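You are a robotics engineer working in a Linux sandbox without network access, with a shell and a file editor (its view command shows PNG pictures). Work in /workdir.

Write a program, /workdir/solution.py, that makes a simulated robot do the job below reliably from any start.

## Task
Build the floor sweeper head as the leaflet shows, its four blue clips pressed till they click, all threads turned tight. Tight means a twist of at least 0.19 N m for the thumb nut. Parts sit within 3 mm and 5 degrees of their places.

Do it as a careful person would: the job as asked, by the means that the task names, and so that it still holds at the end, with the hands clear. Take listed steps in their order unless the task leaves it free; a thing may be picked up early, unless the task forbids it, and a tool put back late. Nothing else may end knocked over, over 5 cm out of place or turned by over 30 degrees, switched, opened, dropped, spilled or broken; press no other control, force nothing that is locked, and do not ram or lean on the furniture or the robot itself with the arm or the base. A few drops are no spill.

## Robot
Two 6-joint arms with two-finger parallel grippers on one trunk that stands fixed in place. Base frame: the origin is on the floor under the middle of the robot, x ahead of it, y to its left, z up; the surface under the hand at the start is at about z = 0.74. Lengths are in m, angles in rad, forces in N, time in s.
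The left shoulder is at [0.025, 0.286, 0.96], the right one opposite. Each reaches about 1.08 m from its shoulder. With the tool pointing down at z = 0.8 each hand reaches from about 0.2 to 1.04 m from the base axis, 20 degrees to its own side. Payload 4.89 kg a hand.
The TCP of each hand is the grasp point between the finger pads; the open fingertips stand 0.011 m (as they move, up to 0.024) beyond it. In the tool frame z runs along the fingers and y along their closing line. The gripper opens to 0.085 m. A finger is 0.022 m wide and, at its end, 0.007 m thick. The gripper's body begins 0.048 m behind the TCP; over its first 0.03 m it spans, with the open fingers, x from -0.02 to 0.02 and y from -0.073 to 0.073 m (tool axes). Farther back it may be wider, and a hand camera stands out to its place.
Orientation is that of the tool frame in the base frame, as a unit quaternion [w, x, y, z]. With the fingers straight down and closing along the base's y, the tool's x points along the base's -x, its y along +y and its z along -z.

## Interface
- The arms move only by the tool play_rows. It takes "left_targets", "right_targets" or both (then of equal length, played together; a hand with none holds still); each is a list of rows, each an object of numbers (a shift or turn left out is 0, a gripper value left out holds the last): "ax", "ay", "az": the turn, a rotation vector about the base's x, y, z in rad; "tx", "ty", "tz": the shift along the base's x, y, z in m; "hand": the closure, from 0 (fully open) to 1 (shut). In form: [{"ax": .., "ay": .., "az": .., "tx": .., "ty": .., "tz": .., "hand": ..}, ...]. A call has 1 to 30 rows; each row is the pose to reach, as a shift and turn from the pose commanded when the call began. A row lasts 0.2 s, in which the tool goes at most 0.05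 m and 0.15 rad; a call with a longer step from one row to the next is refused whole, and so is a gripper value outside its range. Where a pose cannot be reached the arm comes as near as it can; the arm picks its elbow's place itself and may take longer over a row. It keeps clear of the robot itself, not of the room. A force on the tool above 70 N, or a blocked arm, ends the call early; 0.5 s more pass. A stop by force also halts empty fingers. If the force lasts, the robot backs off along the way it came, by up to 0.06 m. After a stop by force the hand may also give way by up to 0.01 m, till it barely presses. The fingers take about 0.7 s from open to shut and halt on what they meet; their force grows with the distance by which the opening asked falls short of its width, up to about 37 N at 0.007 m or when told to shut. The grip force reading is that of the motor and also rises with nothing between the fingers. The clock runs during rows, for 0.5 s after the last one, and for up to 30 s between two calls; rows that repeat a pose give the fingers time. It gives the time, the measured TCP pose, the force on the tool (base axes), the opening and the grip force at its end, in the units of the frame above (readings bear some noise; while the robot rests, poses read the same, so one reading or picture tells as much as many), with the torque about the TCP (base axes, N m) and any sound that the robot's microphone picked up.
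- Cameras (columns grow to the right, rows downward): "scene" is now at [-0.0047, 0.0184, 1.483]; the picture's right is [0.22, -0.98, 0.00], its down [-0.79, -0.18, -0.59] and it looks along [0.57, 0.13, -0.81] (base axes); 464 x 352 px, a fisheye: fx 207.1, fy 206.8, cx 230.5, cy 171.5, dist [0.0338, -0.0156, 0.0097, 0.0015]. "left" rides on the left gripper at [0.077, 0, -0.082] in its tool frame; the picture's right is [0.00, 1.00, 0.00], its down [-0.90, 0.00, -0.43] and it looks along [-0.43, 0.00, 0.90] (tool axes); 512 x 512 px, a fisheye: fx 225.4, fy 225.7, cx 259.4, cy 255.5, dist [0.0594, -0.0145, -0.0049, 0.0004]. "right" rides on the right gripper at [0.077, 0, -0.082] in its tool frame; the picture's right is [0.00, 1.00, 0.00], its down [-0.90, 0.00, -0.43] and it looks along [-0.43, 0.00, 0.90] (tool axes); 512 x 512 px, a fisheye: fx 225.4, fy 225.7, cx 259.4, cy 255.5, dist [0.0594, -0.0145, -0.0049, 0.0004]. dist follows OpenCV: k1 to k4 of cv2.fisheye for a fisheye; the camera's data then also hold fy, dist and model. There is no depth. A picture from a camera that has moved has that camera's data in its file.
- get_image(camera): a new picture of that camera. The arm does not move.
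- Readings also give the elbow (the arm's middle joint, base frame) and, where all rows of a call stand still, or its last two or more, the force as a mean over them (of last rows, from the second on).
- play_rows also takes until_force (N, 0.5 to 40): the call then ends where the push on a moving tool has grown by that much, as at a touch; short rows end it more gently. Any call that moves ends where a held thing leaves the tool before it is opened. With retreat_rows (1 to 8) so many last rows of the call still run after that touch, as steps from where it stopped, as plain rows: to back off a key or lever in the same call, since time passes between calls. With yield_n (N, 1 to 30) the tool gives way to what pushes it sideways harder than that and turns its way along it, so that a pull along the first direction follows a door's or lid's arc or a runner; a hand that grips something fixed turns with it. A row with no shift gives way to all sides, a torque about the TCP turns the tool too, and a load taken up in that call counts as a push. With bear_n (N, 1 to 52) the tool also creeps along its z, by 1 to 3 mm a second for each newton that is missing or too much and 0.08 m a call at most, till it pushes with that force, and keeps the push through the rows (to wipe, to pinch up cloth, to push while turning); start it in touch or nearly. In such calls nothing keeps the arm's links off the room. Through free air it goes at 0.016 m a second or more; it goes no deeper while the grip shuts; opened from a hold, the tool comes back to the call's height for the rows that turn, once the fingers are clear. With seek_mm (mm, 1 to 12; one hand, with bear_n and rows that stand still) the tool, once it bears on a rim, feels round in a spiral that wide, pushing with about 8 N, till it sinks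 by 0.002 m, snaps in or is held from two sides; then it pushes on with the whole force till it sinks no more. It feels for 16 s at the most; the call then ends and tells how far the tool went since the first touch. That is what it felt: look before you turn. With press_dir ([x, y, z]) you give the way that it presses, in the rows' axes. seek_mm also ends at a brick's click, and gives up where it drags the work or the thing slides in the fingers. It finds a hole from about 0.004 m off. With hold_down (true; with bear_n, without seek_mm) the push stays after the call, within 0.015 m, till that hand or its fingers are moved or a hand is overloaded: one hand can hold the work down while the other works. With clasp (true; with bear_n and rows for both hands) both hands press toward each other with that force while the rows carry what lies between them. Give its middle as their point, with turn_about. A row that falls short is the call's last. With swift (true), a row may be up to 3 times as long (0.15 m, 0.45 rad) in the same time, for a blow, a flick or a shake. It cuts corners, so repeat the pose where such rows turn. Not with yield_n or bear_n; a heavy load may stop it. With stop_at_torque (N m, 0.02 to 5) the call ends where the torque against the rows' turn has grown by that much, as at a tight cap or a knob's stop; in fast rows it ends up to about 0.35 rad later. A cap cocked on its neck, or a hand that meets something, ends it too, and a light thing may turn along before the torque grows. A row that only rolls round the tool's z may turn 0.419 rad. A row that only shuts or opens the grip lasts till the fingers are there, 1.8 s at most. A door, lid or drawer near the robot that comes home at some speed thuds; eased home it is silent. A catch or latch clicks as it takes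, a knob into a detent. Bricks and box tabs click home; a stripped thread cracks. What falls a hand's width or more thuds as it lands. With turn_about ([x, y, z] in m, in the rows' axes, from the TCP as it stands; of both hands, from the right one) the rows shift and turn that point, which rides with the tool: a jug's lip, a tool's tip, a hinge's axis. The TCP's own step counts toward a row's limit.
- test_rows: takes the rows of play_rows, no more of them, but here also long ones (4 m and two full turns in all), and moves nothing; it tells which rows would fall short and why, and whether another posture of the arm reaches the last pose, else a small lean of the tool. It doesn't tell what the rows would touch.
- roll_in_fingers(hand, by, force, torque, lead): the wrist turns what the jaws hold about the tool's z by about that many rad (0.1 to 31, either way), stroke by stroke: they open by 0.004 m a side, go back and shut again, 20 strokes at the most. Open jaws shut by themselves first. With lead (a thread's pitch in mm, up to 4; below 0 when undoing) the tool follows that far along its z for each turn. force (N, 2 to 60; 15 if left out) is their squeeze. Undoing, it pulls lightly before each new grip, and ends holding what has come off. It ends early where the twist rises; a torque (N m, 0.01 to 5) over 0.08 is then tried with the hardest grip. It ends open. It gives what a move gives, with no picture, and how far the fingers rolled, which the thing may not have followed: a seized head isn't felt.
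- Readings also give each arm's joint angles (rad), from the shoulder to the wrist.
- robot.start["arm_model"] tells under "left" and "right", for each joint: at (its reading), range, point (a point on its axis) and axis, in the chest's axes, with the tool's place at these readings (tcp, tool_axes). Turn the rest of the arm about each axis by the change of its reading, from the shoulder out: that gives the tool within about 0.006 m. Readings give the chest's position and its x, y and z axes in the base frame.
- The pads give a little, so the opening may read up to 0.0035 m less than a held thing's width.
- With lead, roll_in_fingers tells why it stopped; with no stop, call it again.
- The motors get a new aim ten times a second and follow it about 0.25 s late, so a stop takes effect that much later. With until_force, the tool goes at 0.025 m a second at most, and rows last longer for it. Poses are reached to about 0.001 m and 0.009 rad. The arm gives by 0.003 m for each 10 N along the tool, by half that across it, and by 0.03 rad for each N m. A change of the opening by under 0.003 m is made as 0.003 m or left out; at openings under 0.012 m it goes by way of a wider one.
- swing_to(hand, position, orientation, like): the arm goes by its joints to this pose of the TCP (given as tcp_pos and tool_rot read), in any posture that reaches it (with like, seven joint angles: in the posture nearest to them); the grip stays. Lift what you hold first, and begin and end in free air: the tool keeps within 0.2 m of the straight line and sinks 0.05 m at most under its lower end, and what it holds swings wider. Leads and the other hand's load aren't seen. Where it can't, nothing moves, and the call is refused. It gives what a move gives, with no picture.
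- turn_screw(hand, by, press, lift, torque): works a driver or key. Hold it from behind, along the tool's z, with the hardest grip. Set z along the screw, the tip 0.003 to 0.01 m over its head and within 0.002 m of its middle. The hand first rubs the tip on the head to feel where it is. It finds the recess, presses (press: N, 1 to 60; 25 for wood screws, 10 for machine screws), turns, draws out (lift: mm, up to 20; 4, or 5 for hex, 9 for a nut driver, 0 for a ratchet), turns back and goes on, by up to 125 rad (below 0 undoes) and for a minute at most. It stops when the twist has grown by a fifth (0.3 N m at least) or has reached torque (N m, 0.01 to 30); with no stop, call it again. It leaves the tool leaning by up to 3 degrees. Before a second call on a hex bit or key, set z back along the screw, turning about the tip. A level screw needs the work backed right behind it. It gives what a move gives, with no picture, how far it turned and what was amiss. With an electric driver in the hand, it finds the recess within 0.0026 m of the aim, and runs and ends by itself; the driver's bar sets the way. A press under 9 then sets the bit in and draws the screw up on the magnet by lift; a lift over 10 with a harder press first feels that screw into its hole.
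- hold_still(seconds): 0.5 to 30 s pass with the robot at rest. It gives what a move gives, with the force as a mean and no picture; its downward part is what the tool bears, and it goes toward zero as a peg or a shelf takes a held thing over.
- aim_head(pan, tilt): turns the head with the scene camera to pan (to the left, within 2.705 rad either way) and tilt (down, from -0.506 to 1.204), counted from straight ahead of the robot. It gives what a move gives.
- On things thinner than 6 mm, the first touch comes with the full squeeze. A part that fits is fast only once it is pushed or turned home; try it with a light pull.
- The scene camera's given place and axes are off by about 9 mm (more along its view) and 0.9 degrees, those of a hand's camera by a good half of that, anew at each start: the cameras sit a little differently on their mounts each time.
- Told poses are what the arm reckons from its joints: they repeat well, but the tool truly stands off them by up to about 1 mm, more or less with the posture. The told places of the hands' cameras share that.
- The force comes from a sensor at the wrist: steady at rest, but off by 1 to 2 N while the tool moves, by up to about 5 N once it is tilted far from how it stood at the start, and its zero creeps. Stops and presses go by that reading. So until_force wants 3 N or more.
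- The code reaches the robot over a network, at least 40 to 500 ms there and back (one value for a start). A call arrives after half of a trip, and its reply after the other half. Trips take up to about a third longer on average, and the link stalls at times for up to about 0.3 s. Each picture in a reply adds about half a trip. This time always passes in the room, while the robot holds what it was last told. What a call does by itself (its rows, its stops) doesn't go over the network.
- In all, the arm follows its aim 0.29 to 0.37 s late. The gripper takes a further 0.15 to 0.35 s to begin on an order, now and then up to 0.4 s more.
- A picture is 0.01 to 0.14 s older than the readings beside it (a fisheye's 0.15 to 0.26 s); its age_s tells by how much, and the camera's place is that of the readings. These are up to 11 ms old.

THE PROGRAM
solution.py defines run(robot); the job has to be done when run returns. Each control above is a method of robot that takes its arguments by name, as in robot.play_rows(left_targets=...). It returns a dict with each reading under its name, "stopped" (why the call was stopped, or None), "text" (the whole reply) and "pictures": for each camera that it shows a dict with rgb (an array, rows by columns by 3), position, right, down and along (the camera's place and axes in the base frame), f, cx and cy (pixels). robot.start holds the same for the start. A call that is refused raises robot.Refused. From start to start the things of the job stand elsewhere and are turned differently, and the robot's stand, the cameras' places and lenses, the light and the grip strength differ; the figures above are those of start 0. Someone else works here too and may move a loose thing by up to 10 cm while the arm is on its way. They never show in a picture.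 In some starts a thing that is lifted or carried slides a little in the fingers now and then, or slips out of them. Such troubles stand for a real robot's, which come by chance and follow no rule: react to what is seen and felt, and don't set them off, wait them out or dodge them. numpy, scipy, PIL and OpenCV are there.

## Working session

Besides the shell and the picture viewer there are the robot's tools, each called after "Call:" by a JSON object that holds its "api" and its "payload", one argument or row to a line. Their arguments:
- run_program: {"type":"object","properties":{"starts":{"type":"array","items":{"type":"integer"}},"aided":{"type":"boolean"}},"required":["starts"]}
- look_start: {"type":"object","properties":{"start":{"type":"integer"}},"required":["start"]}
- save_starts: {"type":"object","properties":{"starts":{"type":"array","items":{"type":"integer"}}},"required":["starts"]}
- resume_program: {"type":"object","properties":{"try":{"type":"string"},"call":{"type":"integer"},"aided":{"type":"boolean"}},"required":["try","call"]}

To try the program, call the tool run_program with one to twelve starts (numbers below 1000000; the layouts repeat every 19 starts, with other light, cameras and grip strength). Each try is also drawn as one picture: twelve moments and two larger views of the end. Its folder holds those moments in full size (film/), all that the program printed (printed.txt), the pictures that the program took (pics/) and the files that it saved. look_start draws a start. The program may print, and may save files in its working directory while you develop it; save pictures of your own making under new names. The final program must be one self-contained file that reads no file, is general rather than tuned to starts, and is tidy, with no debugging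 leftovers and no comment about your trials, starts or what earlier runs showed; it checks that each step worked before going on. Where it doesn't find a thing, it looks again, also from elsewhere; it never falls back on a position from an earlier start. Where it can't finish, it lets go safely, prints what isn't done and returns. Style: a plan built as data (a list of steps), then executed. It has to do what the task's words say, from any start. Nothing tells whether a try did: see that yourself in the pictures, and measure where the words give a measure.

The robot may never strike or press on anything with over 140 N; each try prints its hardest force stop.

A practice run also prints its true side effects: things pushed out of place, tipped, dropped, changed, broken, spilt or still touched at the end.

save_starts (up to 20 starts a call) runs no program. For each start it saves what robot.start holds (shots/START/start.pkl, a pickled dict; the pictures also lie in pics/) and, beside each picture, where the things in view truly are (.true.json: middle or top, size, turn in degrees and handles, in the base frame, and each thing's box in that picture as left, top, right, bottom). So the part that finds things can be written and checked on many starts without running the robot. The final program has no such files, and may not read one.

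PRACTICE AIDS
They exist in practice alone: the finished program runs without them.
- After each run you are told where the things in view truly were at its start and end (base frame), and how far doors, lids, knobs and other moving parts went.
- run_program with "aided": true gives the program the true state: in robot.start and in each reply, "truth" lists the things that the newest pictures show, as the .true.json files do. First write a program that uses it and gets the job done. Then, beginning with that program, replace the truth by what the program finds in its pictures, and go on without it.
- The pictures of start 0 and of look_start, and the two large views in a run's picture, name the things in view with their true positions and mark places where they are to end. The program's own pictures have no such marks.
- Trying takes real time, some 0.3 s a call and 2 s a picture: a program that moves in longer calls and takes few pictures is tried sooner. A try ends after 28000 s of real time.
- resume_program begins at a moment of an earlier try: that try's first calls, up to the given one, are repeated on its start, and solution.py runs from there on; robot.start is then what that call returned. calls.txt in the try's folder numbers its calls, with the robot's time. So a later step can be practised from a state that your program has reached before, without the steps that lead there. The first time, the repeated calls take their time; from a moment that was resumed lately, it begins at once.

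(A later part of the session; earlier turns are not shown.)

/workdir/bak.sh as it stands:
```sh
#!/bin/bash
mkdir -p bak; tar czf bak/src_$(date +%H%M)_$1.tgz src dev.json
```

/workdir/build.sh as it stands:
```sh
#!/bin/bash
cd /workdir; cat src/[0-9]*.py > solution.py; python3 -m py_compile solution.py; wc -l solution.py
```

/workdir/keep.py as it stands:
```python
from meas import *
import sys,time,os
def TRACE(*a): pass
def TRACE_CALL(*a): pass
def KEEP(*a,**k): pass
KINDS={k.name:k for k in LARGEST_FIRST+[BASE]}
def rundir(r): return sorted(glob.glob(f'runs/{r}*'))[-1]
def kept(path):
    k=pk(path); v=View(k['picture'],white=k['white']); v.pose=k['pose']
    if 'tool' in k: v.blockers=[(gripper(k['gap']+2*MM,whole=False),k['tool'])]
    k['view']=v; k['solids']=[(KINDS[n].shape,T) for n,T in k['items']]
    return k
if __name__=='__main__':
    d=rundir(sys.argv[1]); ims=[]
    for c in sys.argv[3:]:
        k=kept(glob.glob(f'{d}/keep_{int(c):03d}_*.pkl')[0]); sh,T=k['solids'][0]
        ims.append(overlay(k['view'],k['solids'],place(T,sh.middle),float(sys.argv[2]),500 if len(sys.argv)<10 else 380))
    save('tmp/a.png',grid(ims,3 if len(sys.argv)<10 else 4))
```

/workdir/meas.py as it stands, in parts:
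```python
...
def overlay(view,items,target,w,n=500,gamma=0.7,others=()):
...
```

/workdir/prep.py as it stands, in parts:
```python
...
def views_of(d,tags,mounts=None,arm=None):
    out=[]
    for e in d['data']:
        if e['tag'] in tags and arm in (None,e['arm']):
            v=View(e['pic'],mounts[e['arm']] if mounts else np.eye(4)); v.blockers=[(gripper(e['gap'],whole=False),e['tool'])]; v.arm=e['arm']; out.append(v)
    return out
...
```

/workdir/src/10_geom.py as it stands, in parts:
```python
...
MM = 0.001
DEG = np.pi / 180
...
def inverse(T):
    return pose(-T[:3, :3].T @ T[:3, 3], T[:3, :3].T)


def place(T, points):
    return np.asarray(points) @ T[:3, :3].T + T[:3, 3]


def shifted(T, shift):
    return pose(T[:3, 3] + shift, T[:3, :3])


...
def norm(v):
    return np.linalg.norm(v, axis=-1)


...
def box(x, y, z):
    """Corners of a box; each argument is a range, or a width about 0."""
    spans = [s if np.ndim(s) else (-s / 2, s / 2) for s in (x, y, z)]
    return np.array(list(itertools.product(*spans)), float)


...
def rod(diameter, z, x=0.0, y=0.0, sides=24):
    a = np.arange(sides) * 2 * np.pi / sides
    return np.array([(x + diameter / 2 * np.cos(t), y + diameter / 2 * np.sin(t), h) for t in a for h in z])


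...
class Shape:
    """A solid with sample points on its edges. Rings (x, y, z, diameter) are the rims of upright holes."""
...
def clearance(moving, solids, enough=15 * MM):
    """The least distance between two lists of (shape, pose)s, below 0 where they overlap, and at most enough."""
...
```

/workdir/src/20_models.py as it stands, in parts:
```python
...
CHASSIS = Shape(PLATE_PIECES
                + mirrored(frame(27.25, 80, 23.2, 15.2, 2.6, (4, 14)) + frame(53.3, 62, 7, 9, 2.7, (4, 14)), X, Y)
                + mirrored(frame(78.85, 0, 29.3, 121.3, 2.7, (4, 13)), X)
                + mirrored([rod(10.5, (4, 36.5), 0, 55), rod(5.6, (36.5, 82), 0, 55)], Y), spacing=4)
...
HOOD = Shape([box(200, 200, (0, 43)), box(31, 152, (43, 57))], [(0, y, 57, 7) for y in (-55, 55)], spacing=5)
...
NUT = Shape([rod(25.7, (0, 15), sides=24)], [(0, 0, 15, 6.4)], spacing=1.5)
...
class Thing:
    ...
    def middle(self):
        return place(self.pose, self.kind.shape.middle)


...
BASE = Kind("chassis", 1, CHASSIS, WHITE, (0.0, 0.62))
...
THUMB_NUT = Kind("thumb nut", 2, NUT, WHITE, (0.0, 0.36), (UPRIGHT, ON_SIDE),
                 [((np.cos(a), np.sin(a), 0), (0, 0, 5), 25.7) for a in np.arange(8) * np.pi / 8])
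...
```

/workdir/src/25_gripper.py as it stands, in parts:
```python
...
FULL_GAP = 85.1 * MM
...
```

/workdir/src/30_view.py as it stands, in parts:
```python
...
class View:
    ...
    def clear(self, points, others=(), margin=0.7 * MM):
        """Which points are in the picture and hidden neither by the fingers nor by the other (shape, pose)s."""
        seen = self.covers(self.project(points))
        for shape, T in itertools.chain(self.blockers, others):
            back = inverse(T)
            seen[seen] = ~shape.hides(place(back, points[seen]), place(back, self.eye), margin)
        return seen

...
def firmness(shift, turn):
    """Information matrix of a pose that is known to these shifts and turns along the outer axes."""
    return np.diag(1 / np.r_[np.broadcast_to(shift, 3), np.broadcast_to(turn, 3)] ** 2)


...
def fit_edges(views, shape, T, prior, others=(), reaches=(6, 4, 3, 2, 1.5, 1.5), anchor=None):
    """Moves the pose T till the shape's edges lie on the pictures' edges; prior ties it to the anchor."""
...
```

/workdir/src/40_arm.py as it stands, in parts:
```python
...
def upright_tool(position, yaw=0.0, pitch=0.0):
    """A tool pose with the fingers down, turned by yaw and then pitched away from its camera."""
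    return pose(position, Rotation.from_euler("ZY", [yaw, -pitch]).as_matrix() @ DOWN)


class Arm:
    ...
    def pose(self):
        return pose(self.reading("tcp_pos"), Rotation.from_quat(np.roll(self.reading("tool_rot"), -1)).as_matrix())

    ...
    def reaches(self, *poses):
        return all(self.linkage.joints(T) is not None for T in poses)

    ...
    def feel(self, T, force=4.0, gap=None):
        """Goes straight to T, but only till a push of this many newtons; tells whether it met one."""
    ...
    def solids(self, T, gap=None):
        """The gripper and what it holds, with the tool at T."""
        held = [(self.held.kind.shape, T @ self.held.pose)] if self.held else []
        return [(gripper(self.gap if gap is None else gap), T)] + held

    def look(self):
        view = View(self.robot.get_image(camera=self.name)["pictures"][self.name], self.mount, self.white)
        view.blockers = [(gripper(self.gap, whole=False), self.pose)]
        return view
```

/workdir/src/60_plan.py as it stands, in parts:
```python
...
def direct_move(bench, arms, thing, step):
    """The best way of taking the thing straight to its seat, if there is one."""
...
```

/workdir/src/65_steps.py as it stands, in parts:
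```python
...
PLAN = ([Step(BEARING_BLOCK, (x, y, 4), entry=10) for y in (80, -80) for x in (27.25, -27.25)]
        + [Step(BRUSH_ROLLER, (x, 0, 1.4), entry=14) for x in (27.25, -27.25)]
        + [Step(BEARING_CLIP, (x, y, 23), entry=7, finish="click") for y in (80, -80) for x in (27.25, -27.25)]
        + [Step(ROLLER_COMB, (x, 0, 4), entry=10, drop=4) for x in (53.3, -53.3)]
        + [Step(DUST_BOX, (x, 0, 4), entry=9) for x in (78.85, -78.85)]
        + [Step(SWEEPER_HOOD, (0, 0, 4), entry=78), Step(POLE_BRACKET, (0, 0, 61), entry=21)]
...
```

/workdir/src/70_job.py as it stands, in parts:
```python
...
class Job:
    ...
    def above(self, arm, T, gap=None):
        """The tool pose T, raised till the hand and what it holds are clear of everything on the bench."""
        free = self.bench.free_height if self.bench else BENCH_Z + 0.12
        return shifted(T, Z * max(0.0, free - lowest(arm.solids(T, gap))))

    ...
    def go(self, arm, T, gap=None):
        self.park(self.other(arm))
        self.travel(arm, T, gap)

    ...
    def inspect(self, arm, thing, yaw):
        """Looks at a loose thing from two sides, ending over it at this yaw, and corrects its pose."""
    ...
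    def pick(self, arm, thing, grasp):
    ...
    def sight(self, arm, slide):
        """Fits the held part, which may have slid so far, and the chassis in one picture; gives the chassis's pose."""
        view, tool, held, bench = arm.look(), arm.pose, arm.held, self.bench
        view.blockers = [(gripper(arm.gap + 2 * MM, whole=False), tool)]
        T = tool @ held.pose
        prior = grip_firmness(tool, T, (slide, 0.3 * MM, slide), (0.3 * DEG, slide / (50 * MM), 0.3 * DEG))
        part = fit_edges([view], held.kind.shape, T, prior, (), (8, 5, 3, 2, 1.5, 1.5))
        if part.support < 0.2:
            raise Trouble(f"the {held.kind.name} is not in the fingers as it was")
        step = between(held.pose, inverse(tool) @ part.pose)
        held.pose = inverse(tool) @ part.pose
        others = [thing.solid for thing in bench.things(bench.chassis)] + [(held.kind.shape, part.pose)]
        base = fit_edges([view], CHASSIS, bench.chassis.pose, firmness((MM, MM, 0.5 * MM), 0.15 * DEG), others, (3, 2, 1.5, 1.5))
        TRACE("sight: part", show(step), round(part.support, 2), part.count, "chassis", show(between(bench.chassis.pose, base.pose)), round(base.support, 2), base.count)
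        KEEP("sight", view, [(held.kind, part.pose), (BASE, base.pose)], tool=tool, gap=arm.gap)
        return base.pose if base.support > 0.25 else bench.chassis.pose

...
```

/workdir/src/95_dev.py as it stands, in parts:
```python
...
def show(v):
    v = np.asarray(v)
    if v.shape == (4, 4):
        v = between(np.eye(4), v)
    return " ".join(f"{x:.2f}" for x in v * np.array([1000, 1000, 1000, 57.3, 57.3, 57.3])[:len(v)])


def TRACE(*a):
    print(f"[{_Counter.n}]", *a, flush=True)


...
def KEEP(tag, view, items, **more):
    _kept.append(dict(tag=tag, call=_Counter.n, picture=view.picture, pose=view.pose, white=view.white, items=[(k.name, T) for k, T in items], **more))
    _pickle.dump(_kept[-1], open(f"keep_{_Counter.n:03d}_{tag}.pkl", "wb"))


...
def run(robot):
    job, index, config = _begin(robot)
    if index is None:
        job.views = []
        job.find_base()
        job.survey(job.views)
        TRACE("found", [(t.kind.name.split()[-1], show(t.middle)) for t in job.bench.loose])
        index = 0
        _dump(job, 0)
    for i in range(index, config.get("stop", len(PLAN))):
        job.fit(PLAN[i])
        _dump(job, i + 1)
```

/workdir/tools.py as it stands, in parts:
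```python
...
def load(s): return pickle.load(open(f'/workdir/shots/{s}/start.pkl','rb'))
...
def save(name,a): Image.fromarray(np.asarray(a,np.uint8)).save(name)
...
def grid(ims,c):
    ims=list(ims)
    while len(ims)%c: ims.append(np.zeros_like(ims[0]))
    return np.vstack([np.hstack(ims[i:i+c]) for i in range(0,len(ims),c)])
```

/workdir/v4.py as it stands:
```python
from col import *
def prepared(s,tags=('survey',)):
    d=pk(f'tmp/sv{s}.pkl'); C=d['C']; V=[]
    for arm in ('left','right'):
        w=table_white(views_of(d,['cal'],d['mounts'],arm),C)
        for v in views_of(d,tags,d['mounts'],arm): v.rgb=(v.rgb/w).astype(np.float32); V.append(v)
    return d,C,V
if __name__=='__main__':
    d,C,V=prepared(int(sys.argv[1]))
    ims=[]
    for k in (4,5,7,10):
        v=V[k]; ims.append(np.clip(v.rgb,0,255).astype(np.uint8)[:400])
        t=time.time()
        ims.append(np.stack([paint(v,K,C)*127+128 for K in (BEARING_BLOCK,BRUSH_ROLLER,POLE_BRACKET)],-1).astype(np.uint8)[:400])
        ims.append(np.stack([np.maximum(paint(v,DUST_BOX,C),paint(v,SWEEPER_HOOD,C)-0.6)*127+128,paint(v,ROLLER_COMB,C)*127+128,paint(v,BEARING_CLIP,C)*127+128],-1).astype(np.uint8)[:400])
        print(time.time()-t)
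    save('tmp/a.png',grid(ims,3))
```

View /workdir/tmp/a.png

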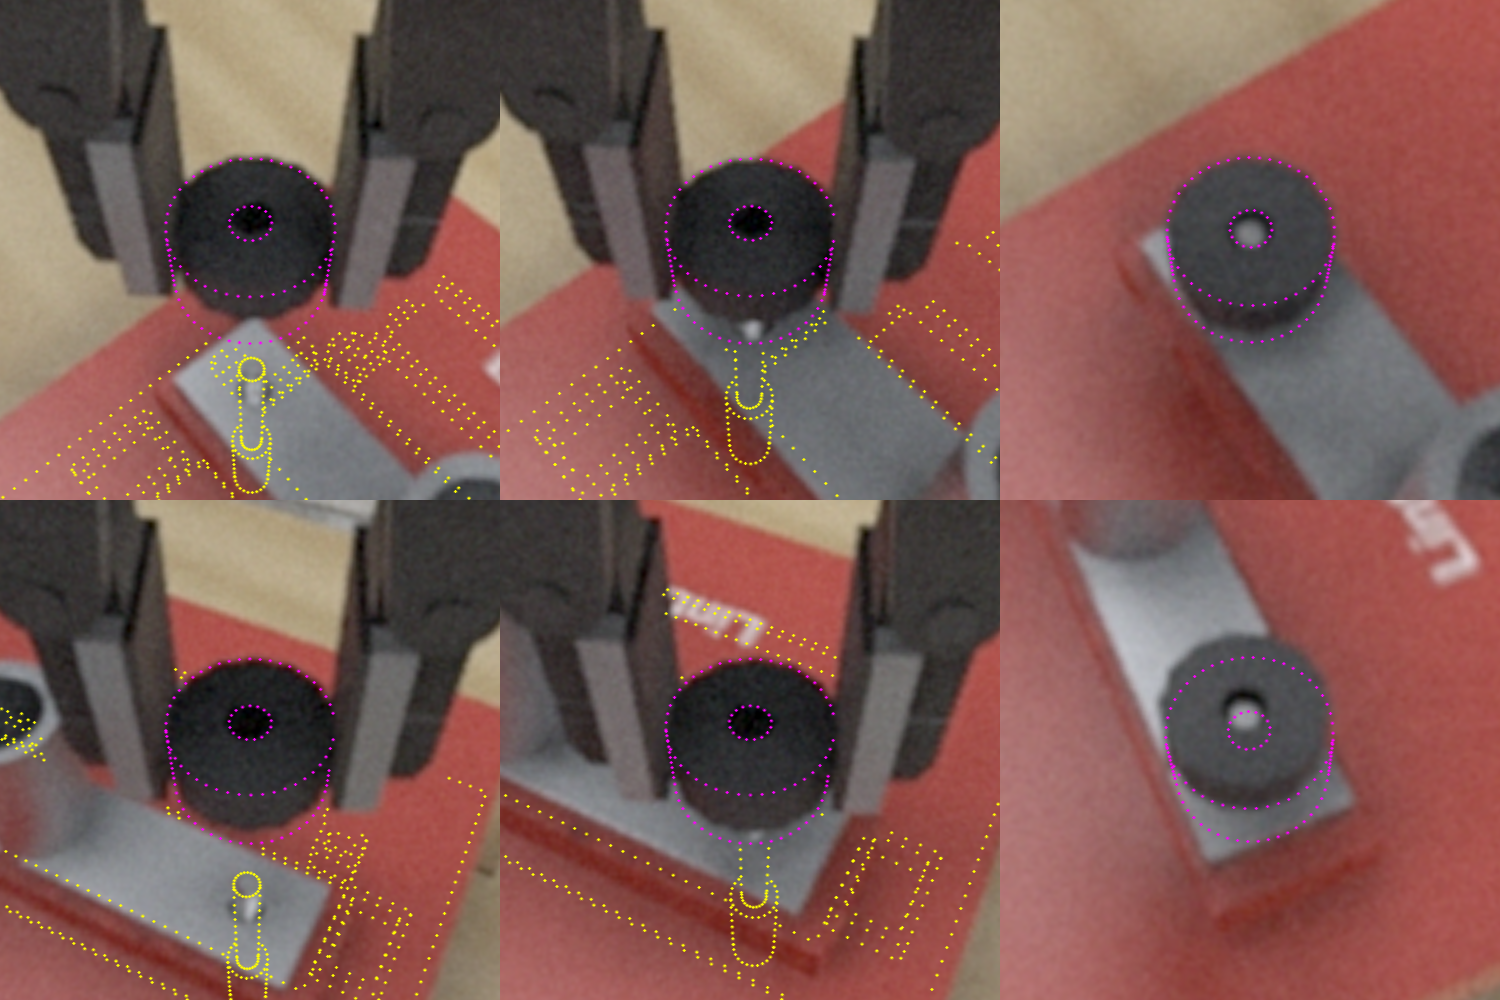

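```bash
cd /workdir && grep -rl "nut" --include=*.true.json . | head; f=$(grep -rl "nut" --include=*.true.json . | head -1); python - "$f" <<'E'
import json,sys
d=json.load(open(sys.argv[1])); print(type(d)); print(json.dumps(d)[:300])
for t in (d if isinstance(d,list) else sum([v for v in d.values() if isinstance(v,list)],[])):
    if 'nut' in json.dumps(t) or 'frame' in json.dumps(t): print(t)
E
cat prep.py | head -40; sed -n 40,200p meas.py | grep "^def"
```

```text
from meas import *
import sys,time,os
def views_of(d,tags,mounts=None,arm=None):
    out=[]
    for e in d['data']:
        if e['tag'] in tags and arm in (None,e['arm']):
            v=View(e['pic'],mounts[e['arm']] if mounts else np.eye(4)); v.blockers=[(gripper(e['gap'],whole=False),e['tool'])]; v.arm=e['arm']; out.append(v)
    return out
if __name__=='__main__':
  for p in sorted(glob.glob('runs/00[5-9]_start*/survey.pkl')):
    s=int(p.split('start')[1].split('/')[0])
    if os.path.exists(f'tmp/sv{s}.pkl'): continue
    d=pk(p); Cs=[]
    for arm in ('left','right'):
        t=time.time()
        M,C,sup=calibrate(views_of(d,['cal'],arm=arm)); d['mounts'][arm]=M; Cs.append(C)
        print(s,arm,show(M),show(C),round(sup,2),round(time.time()-t,1))
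    d['C']=nudged(Cs[0],between(*Cs)/2)
    pickle.dump(d,open(f'tmp/sv{s}.pkl','wb'))
def handeye(V,fits,T0,M0=np.eye(4),scale=False):
def show(T): return np.round(between(np.eye(4),T)*[1000,1000,1000,57.3,57.3,57.3],2)Traceback (most recent call last):
  File "<stdin>", line 2, in <module>
FileNotFoundError: [Errno 2] No such file or directory: ''
```

```bash
cd /workdir && ls runs/009_start17/pics | tail -30 | tr '\n' ' '; ls *.png tmp/*.png | tr '\n' ' '; cat > t_nut.py <<'E'
from keep import *
from prep import views_of
ims=[]
for s in (17,0,1,3):
    d=pk(f'tmp/sv{s}.pkl'); th=pk(f'tmp/things{s}.pkl')
    V=views_of(d,{e['tag'] for e in d['data']},d['mounts'])
    for n,T in (th if isinstance(th,list) else th['things']):
        if 'nut' in n:
            m=place(T,NUT.middle)
            vs=[v for v in V if v.clear(m[None])[0] and norm(v.eye-m)<0.36]
            vs.sort(key=lambda v:(v.eye-m)[2]/norm(v.eye-m))
            for v in vs[:3]: ims.append(overlay(v,[],m,0.05,250,gamma=0.5))
save('tmp/a.png',grid(ims,6))
E
python t_nut.py
```

```text
397_left.json 397_left.png 399_left.json 399_left.png 405_left.json 405_left.png 407_left.json 407_left.png 413_left.json 413_left.png 416_right.json 416_right.png 418_right.json 418_right.png 423_right.json 423_right.png 426_right.json 426_right.png 439_right.json 439_right.png 441_right.json 441_right.png 443_right.json 443_right.png 449_right.json 449_right.png 451_right.json 451_right.png 463_right.json 463_right.png tmp/a.png tmp/b.png ls: cannot access '*.png': No such file or directory
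```

View /workdir/tmp/a.png

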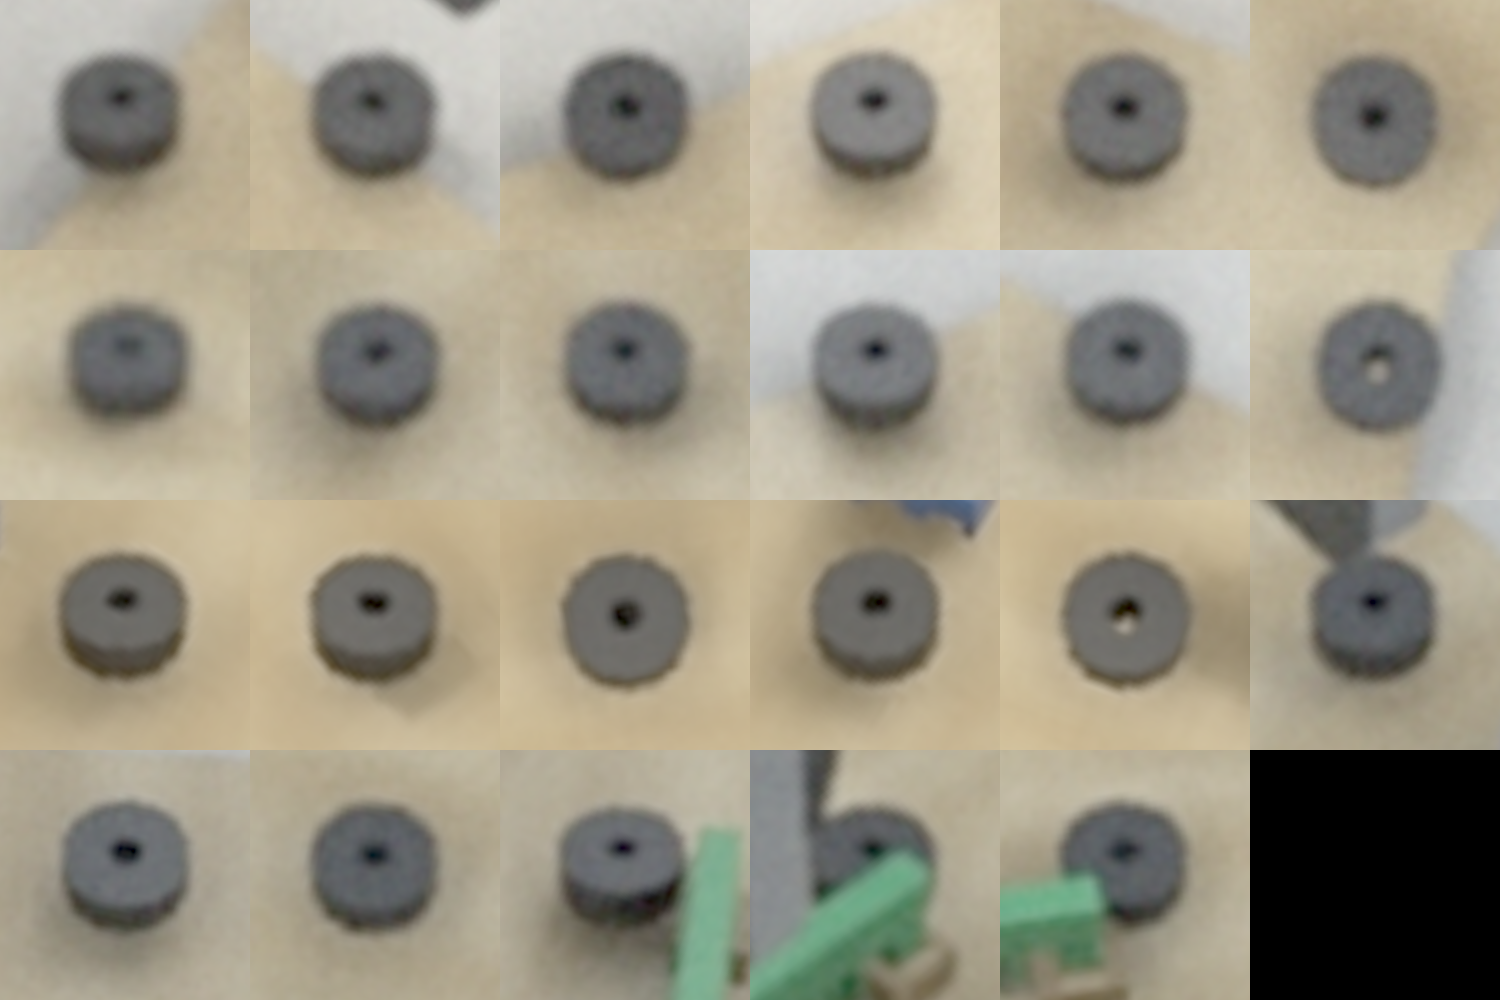

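```bash
cd /workdir && python - <<'E'
p='src/95_dev.py'; s=open(p).read()
s=s.replace('''    for i in range(index, config''','''    if config.get("script"):
        return exec(open(config["script"]).read(), {**globals(), "job": job, "robot": job.robot})
    for i in range(index, config''')
open(p,'w').write(s)
p='src/70_job.py'; s=open(p).read()
s=s.replace("(slide, 0.3 * MM, slide), (0.3 * DEG, slide / (50 * MM), 0.3 * DEG))","(0.15 * MM, 0.3 * MM, slide), (0.3 * DEG, slide / (50 * MM), 0.3 * DEG))")
open(p,'w').write(s)
E
cat > tmp/x1.py <<'E'
bench=job.bench; arm=job.arms[1]; C=bench.chassis.pose
def low(arm,point,yaws,tag,pitch=50):
    for yaw in yaws:
        T=job.above(arm,upright_tool(point,yaw*DEG,pitch*DEG),FULL_GAP)
        near=upright_tool(point,yaw*DEG,pitch*DEG)
        while clearance(arm.solids(near,FULL_GAP),bench.solids())<8*MM and near[2,3]<T[2,3]: near=shifted(near,2*MM*Z)
        if not arm.reaches(T,near): TRACE('no reach',yaw); continue
        try:
            job.go(arm,T,FULL_GAP); arm.feel(near); v=arm.look(); KEEP(tag,v,[(BASE,C)],tool=arm.pose,gap=arm.gap,point=point); TRACE(tag,yaw,show(near))
        except Trouble as e: TRACE(e)
nuts=[t for t in bench.loose if t.kind is THUMB_NUT]
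nut=min(nuts,key=lambda t:t.middle[0])
low(arm,nut.middle,(0,45,-45),'nut')
stud=place(C,(0,-0.055,0.075))
low(arm,stud,(0,60),'stud')
step=PLAN[17]
job.inspect(arm,nut,0.0)
move=direct_move(bench,[arm],nut,step)
job.pick(arm,nut,move.grasp)
target=move.target
T=shifted(target,Z*0.022)@inverse(arm.held.pose)
job.go(arm,job.above(arm,T)); arm.move(T)
arm.feel(shifted(T,-Z*0.02),5); TRACE('contact',(arm.pose@arm.held.pose)[2,3]-C[2,3],show(arm.pose))
T0=arm.pose
reply=robot.roll_in_fingers(hand=arm.name,by=2*np.pi,lead=1.0,torque=0.3); arm.readings.update(reply); arm.aim=arm.pose
TRACE('rolled',show(arm.pose),reply['stopped'],reply['fingers rolled'])
arm.held=None
bench.fitted.append(Thing(THUMB_NUT,shifted(target,Z*0.012)))
for k in range(4):
    arm.move(job.above(arm,arm.aim,FULL_GAP))
    low(arm,stud+Z*0.01,(30,),'turned')
    T=shifted(T0,-Z*MM*(1+2.5*k)); job.go(arm,job.above(arm,T),0.034); arm.feel(T)
    reply=robot.roll_in_fingers(hand=arm.name,by=4*np.pi,lead=1.0,torque=0.3); arm.readings.update(reply); arm.aim=arm.pose
    TRACE('rolled',show(arm.pose),reply['stopped'],reply['fingers rolled'])
    if reply['stopped']: break
arm.move(job.above(arm,arm.aim,FULL_GAP))
low(arm,stud+Z*0.01,(30,-30),'turned')
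E
echo '{"script": "/workdir/tmp/x1.py", "state": "/workdir/runs/009_start17/state_16.pkl"}' > dev.json; ./build.sh; sed -n 365,370p runs/009_start17/calls.txt; wc -l runs/009_start17/calls.txt
```

```text
1337 solution.py
365 682.8 s play_rows
366 684.6 s play_rows
367 684.7 s get_image
368 688.9 s play_rows
369 692.4 s play_rows
370 692.6 s get_image
410 runs/009_start17/calls.txt
```

Call:
{"api": "resume_program", "payload": {
  "try": "009_start17",
  "call": 367
}}

```text
start 17: the program ran to its end; ended at 985 s after 56 calls; force stops 0; side effects: none; picture: runs/010_start17/film.png
truly, at the start (base frame, m): bearing block middle [0.571, 0.274, 0.763], turned -89.0 degrees; bearing block middle [0.467, 0.267, 0.763], turned -104.0 degrees; bearing block middle [0.506, 0.348, 0.763], turned -80.0 degrees; bearing block middle [0.473, 0.4, 0.763], turned -19.0 degrees; brush roller middle [0.506, -0.141, 0.77], turned -90.0 degrees; roller comb middle [0.641, -0.141, 0.765], turned -90.0 degrees; dust box middle [0.746, 0.134, 0.764], turned -90.0 degrees; brush roller middle [0.576, -0.141, 0.77], turned -90.0 degrees; roller comb middle [0.686, -0.141, 0.765], turned -90.0 degrees; dust box middle [0.731, 0.013, 0.764], turned 109.0 degrees; sweeper hood middle [0.729, 0.481, 0.777], turned 103.0 degrees; pole bracket middle [0.686, 0.269, 0.774], turned 0.0 degrees; bearing clip middle [0.471, -0.303, 0.758], turned 52.0 degrees; bearing clip middle [0.674, -0.331, 0.758], turned 132.0 degrees; bearing clip middle [0.626, -0.244, 0.758], turned 46.0 degrees; bearing clip middle [0.769, -0.259, 0.758], turned 139.0 degrees
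truly, at the end (base frame, m): roller comb middle [0.641, -0.141, 0.765], turned -90.0 degrees; sweeper hood middle [0.581, 0.094, 0.783], turned -90.0 degrees; pole bracket middle [0.581, 0.094, 0.835], turned -90.0 degrees; thumb nut middle [0.58, 0.038, 0.827], turned -177.0 degrees; thumb nut middle [0.794, -0.195, 0.757], turned -19.0 degrees; sweeper frame middle [0.58, 0.093, 0.791], turned -90.0 degrees; sweeper kit board middle [0.631, 0.094, 0.757], turned -90.0 degrees; sweeper leaflet middle [0.914, 0.084, 0.873], turned -86.0 degrees
[371] nut 0 596.12 -316.44 790.82 0.00 130.01 0.00
[374] nut 45 596.12 -316.44 778.82 -50.50 121.92 23.55
[377] nut -45 596.12 -316.44 814.82 50.50 121.92 -23.55
[380] stud 0 580.93 38.72 886.84 0.00 130.01 0.00
[383] stud 60 580.93 38.72 824.84 -66.75 115.61 31.12
[388] inspect thumb nut moved -0.41 -0.16 0.28 (1.18, [(98, 0.66, 2), (78, 0.64, -2)]) 0.66
[394] contact 0.07938964294543316 581.30 38.50 857.80 -68.84 166.08 -0.36
[395] rolled 580.10 37.80 857.60 -69.54 165.67 0.54 None 6.283
[399] turned 30 580.93 38.72 872.84 -33.87 126.41 15.80
[402] rolled 580.30 38.40 855.00 -69.01 165.88 -1.08 None 12.566
[406] turned 30 580.93 38.72 872.84 -33.87 126.41 15.80
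[409] rolled 580.50 38.60 852.30 -69.73 165.71 -0.72 None 12.566
[413] turned 30 580.93 38.72 872.84 -33.87 126.41 15.80
[416] rolled 580.10 38.00 851.00 -41.00 175.16 -0.54 the twist at the wrist rose to the torque asked for 9.652
[420] turned 30 580.93 38.72 872.84 -33.87 126.41 15.80
[423] turned -30 580.93 38.72 874.84 33.87 126.41 -15.80
```

```bash
cd /workdir && cat > t_low.py <<'E'
from keep import *
ims=[]
for f in sorted(glob.glob(rundir('010')+'/keep_*.pkl')):
    k=kept(f)
    if 'point' in k: ims.append(overlay(k['view'],[],k['point'],0.06,375,gamma=0.6))
save('tmp/a.png',grid(ims,4))
E
python t_low.py
```

```text
(no output)
```

View /workdir/tmp/a.png

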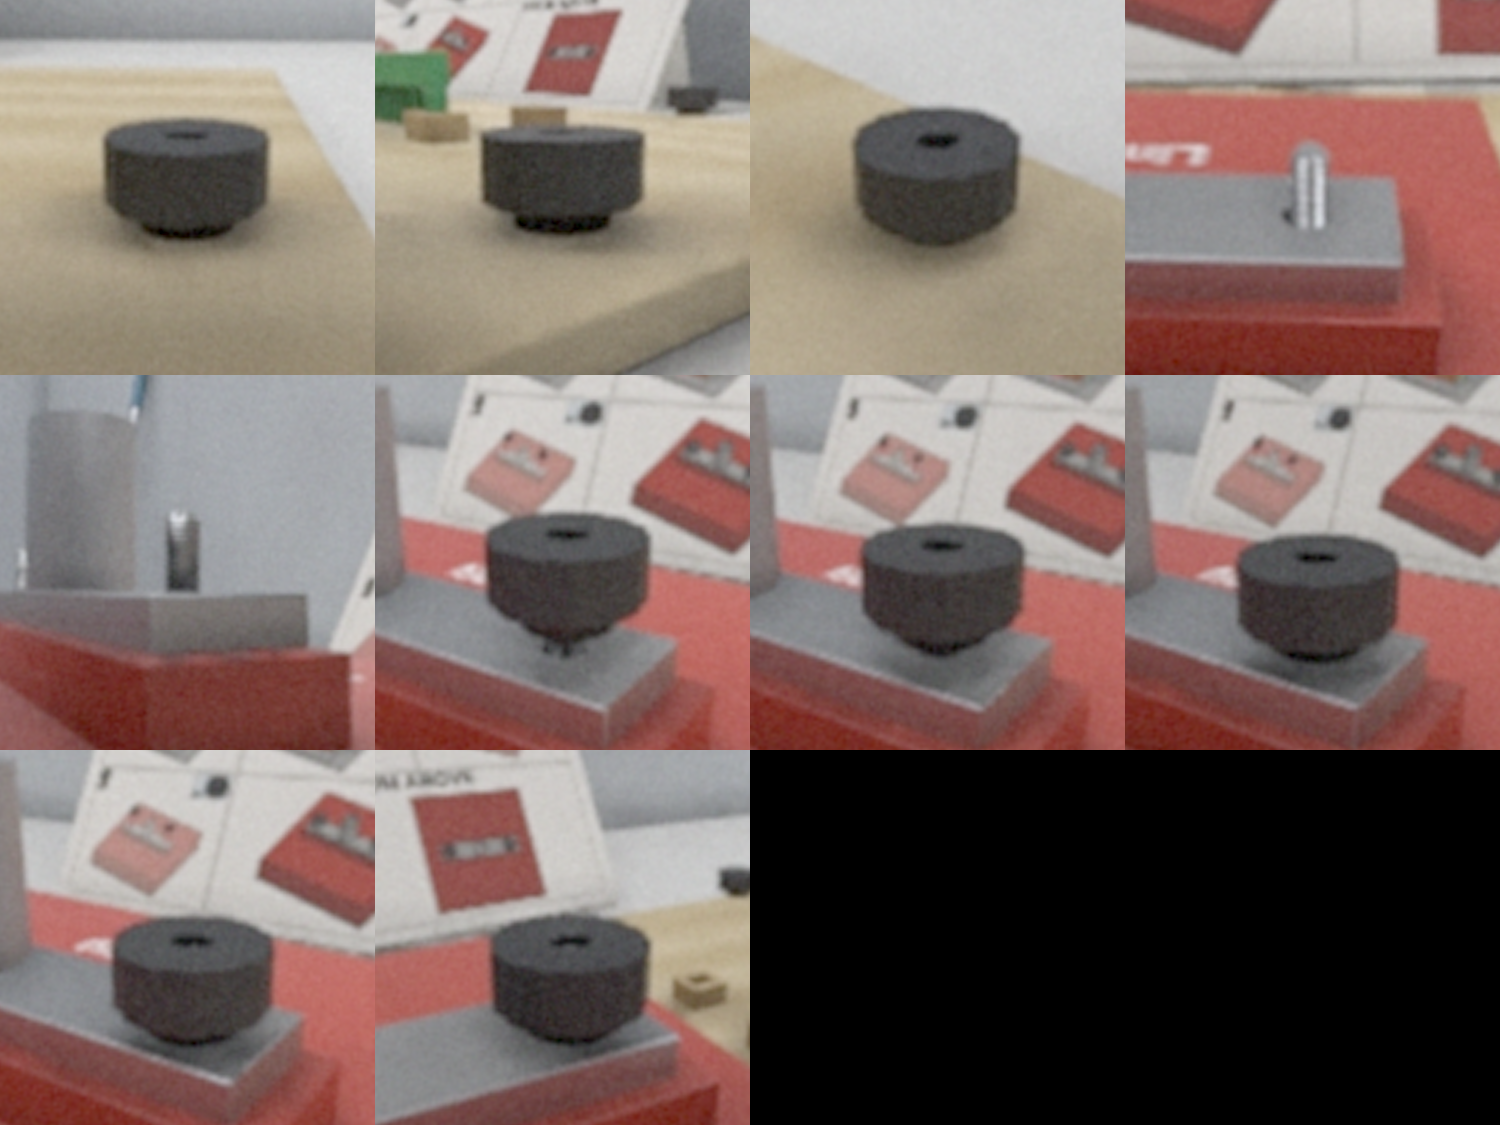

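```bash
cd /workdir && cat > t_low2.py <<'E'
from keep import *
K=[kept(f) for f in sorted(glob.glob(rundir('010')+'/keep_*.pkl'))]
K=[k for k in K if 'point' in k]
C=K[0]['solids'][0][1]
V=[k['view'] for k in K if k['tag']=='nut']
best=[]
for D in (25,25.5,26):
  for h in (13.5,14,14.5,15):
    for c in (3.5,4,4.5,5):
      for d in (14,15,16):
        sh=Shape([rod(d,(0,c)),rod(D,(c,h))],[(0,0,h,6.4)],spacing=1.5)
        f=fit_edges(V,sh,pose((0.5965,-0.316,0.75)),firmness(3*MM,0.3*DEG),(),(4,2,1.5))
        best.append((round(f.support,3),D,h,c,d,show(f.pose)[:3]))
for b in sorted(best,key=lambda b:-b[0])[:6]: print(b)
_,D,h,c,d,_=max(best,key=lambda b:b[0]); sh=Shape([rod(d,(0,c)),rod(D,(c,h))],[(0,0,h,6.4)],spacing=1.5)
ims=[]
for k,z in zip([k for k in K if k['tag']=='turned'],(77,75,73,70,70)):
    f=fit_edges([k['view']],sh,C@pose((0,-0.055,z*MM)),firmness((0.3*MM,0.3*MM,5*MM),0.3*DEG),(),(8,5,4,2,1.5))
    print(show(inverse(C)@f.pose),round(f.support,2))
V=[k['view'] for k in K if k['tag'] in('stud','turned')]
for t in (6,7,8,9):
    br=Shape([box(26, 140, (0, t)), rod(25.9, (t, 48))], [(0, 0, 48, 19)], spacing=3)
    f=fit_edges(V,br,C@pose((0,0,61*MM)),firmness(2*MM,0.5*DEG),[(sh,C@pose((0,-0.055,0.072)))],(5,4,2,1.5)); print(t,show(inverse(C)@f.pose),round(f.support,2))
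f=fit_edges(V,HOOD,C@pose((0,0,4*MM)),firmness(2*MM,0.5*DEG),[(br,C@pose((0,0,61*MM)))],(5,4,2,1.5)); print('hood',show(inverse(C)@f.pose),round(f.support,2))
br=Shape([box(26, 140, (0, 8)), rod(25.9, (8, 48))], [(0, 0, 48, 19)], spacing=3)
for k in K[3:5]+K[-2:]: ims.append(overlay(k['view'],[(br,C@pose((0,0,61*MM))),(CHASSIS,C),(HOOD,C@pose((0,0,4*MM)))],k['point'],0.07,600))
save('tmp/a.png',grid(ims,2))
E
python t_low2.py
```

```text
(0.644, 25.5, 14.5, 4, 16, array([ 596.02, -316.13,  751.07]))
(0.637, 25.5, 15, 4.5, 15, array([ 596.03, -316.13,  750.59]))
(0.636, 26, 14.5, 4.5, 16, array([ 596.14, -316.14,  750.99]))
(0.629, 25.5, 15, 4.5, 14, array([ 596.01, -316.1 ,  750.58]))
(0.629, 26, 14.5, 4, 16, array([ 596.17, -316.14,  751.02]))
(0.625, 25.5, 14.5, 4, 15, array([ 596.02, -316.14,  751.05]))
[  0.22 -55.34  75.32   0.05   0.03   0.  ] 0.58
[  0.21 -55.36  73.4    0.05   0.05   0.  ] 0.6
[  0.22 -55.36  71.48   0.07   0.03   0.  ] 0.58
[  0.21 -55.34  69.98   0.08   0.04   0.  ] 0.52
[ -0.36 -55.7   70.12   0.12  -0.08   0.  ] 0.55
6 [ 1.03  0.47 62.82  0.39 -0.69  0.63] 0.41
7 [ 0.5   0.05 62.21  0.08 -0.41  0.16] 0.46
8 [ 0.27 -0.1  61.45 -0.06 -0.33 -0.12] 0.42
9 [-0.11 -0.58 60.69 -0.1  -0.35 -0.18] 0.41
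hood [-0.34 -0.75  4.44 -0.03  0.07 -0.21] 0.44
```

View /workdir/tmp/a.png

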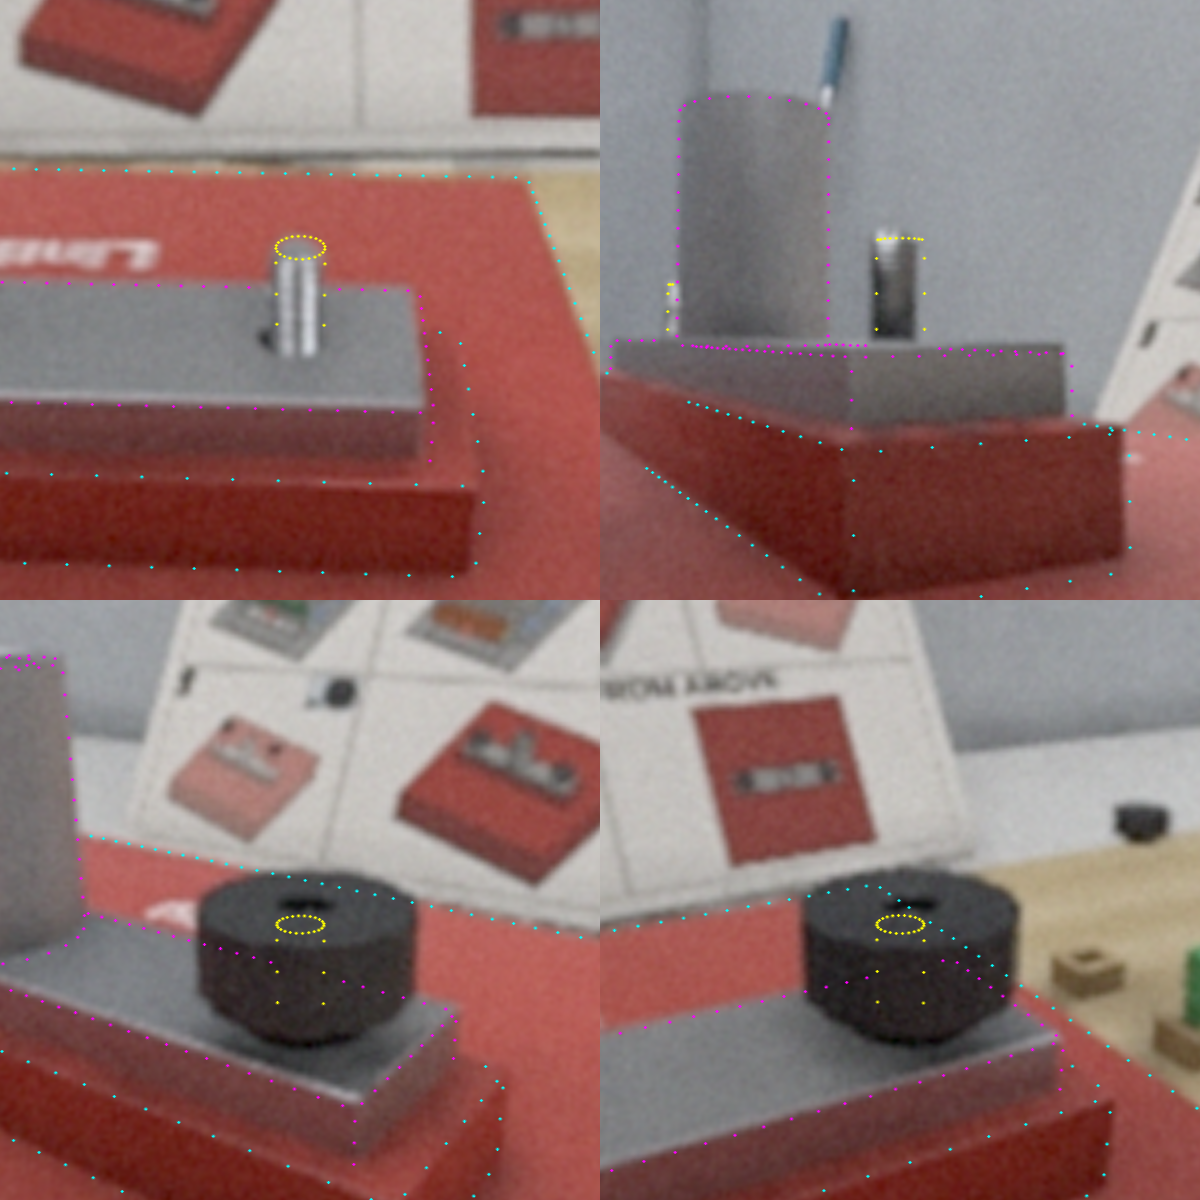

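```bash
cd /workdir && ./bak.sh first_full >/dev/null; python - <<'E'
import re
t=open('runs/009_start17/replies.txt').read()
for blk in t.split('--- ')[1:]:
    n=int(blk.split()[0])
    if n in (266,267,268,283,284,285,301,302,303,319,320,321,337,338,339,340,342,356,357,358):
        a='right' if n<315 else 'left'
        g=lambda k:(re.search(rf'{a}_{k}: (.*)',blk) or [0,''])[1]
        print(blk.split('\n')[0],g('tcp_pos'),g('force'),g('moment'),g('finger_gap'),g('grip_force'))
E
cat t_plan.py t_find.py
```

```text
266 play_rows {'until_force': 4.0} [0.6853, -0.1405, 0.7989] [-0.2, 0.0, 0.0] [0.01, -0.04, 0.02] 0.0187 0.0
267 play_rows {} [0.6854, -0.1406, 0.7991] [-0.4, 0.0, 0.3] [-0.01, -0.06, 0.0] 0.0079 36.3
268 play_rows {} [0.6345, 0.0938, 0.8926] [-0.8, -0.5, -0.5] [0.06, -0.12, 0.0] 0.0079 36.2
283 play_rows {'until_force': 4.0} [0.6405, -0.1404, 0.7986] [-0.7, -0.3, 0.3] [0.03, -0.11, 0.02] 0.0185 0.1
284 play_rows {} [0.6405, -0.1405, 0.7987] [-0.7, -0.4, 0.3] [0.04, -0.11, 0.01] 0.0079 35.8
285 play_rows {} [0.5273, 0.0934, 0.8939] [-0.4, -0.2, -0.5] [0.01, -0.06, 0.01] 0.0079 35.8
301 play_rows {} [0.7192, 0.0083, 0.7874] [-0.2, -0.1, 0.1] [0.02, -0.05, 0.01] 0.0029 31.1
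302 play_rows {} [0.6817, 0.0782, 0.8827] [-1.0, -0.4, -0.2] [0.06, -0.15, 0.0] 0.0029 30.7
303 play_rows {} [0.6729, 0.0942, 0.8824] [-0.6, -0.9, -0.5] [0.13, -0.11, 0.0] 0.0029 30.1
319 play_rows {'until_force': 4.0} [0.7327, 0.1337, 0.7859] [0.3, 0.5, 1.2] [-0.07, 0.06, 0.01] 0.0161 0.0
320 play_rows {} [0.7328, 0.1337, 0.7861] [0.6, 0.3, 1.4] [-0.04, 0.08, 0.01] 0.0029 30.9
321 play_rows {} [0.4894, 0.0935, 0.8818] [0.9, -0.1, 0.1] [0.05, 0.14, 0.01] 0.0029 30.4
337 play_rows {'until_force': 4.0} [0.7308, 0.4832, 0.8172] [0.7, 0.2, 0.0] [-0.02, 0.13, 0.0] 0.0425 0.1
338 play_rows {} [0.7307, 0.4833, 0.8172] [0.6, 0.2, 0.1] [-0.21, 0.05, -0.02] 0.0319 32.3
339 play_rows {} [0.6557, 0.2025, 0.9224] [0.0, 1.1, -2.0] [-0.15, 0.02, 0.01] 0.0319 32.9
340 play_rows {} [0.5802, 0.0935, 0.9136] [1.1, -0.3, -0.7] [0.05, 0.17, 0.01] 0.0319 32.6
342 play_rows {'until_force': 4.0} [0.5812, 0.0945, 0.9042] [0.6, -0.3, -0.7] [0.05, 0.11, 0.02] 0.0319 32.5
356 play_rows {'until_force': 4.0} [0.6858, 0.2685, 0.7784] [0.0, -0.5, 1.2] [0.08, 0.02, 0.01] 0.0367 0.1
357 play_rows {} [0.6857, 0.2684, 0.7784] [0.4, 0.1, 2.1] [0.05, 0.19, 0.0] 0.026 30.5
358 play_rows {} [0.5812, 0.0937, 0.8718] [0.0, 0.8, -0.1] [-0.1, 0.0, 0.01] 0.026 31.1
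from t_find import *
def TRACE_CALL(*a): pass
class FakeRobot: pass
def fake_arms(s):
    r=FakeRobot(); r.start=tools.load(s); rd=dict(r.start)
    return [Arm(r,rd,n) for n in ('left','right')]
kinds={k.name:k for k in LARGEST_FIRST}
def bench_of(s):
    d=pk(f'tmp/sv{s}.pkl'); b=Bench(d['C']); b.loose=[Thing(kinds[n],T) for n,T in pk(f'tmp/things{s}.pkl')]; return b
if __name__=='__main__':
  for s in map(int,sys.argv[1:]):
    b=bench_of(s); arms=fake_arms(s); out=[]; t0=time.time()
    for step in PLAN:
        opts=[(direct_move(b,arms,t,step),t) for t in b.loose if t.kind is step.kind]
        good=[o for o in opts if o[0]]
        m,t=min(good,key=lambda o:o[0].cost) if good else opts[0]
        if m: out.append(f"{step.kind.name.split()[-1]} {m.arm.name[0]} {m.cost:.1f} w{m.grasp.width*1000:.0f} g{m.grasp.cost:.1f} r{room(m.grasp,t.pose,b.solids())*1000:.1f}/{room(m.grasp,shifted(m.target,Z*step.drop*MM),b.solids(t))*1000:.1f}"+(f" SLANT{slant(m.grasp.tool)/DEG:.0f}" if slant(m.grasp.tool)>0.1 else ""))
        else: out.append(f"{step.kind.name} NONE tilt {np.arccos(t.pose[2,2])/DEG:.0f}")
        b.loose.remove(t); b.fitted.append(Thing(step.kind,b.chassis.pose@pose(np.array(step.seat)*MM)))
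    print(s,round(time.time()-t0,1),' | '.join(out))
from v4 import *
import tools
NAME={'hood':'sweeper hood'}
def compare(things,T):
    for th in things:
        c=[t for t in T if t['name']==NAME.get(th.kind.name,th.kind.name)]
        cs=place(th.pose,th.kind.shape.corners); mid=th.middle
        t=min(c,key=lambda t:norm(mid-t['centre'])) if c else None
        tilt=np.degrees(np.arccos(th.pose[2,2])); log=[l for l in LOG if l[3] is th.pose][0]
        if t is None: print('  ??',th.kind.name,mid.round(3),round(tilt),log[1:3]); continue
        dy=(np.degrees(heading(th.pose))-t['yaw']-90+90)%180-90
        e=(mid-t['centre'])*1000
        bad=norm(e)>2.5 or (abs(tilt-t['tilt'])>4 and th.kind is not BRUSH_ROLLER) or (abs(dy)>3 and th.kind is not THUMB_NUT and t['tilt']<20)
        margin=[l for l in log[2] if l[2]!=log[2][0][2]]
        if th.kind is THUMB_NUT and norm(e)>20: print('    nut not in truth',log[1],log[4]); continue
        if bad or VERB or log[1]*log[4]<0.3 or (margin and margin[0][0]>0.8*log[2][0][0]): print('  !!' if bad else '    ',th.kind.name,e.round(1),'yaw',round(dy,1),'tilt',round(tilt),t['tilt'],log[1],log[4],log[2][:3])
VERB=len(sys.argv)==2
if __name__=='__main__':
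  for s in map(int,sys.argv[1:]):
    d,C,V=prepared(s); t0=time.time(); LOG.clear()
    S=Search(V,C,[Thing(BASE,C)]); things=[]; ts=[]
    for K in LARGEST_FIRST:
        t=time.time(); f=S.find(K,K.number,C[0,3]+np.array([-0.26,0.33]),C[1,3]+np.array([-0.58,0.6])); things+=f; ts.append(round(time.time()-t,1))
        if len(f)<K.number: print('  MISSING',K.name,[l[1:3] for l in LOG if l[0]==K.name])
    print(s,round(time.time()-t0,1),ts,'rejected',[(l[0][-5:],l[1],l[4]) for l in LOG if not any(l[3] is th.pose for th in things)])
    compare(things,truths(d))
    pickle.dump([(t.kind.name,t.pose) for t in things],open(f'tmp/things{s}.pkl','wb'))
```

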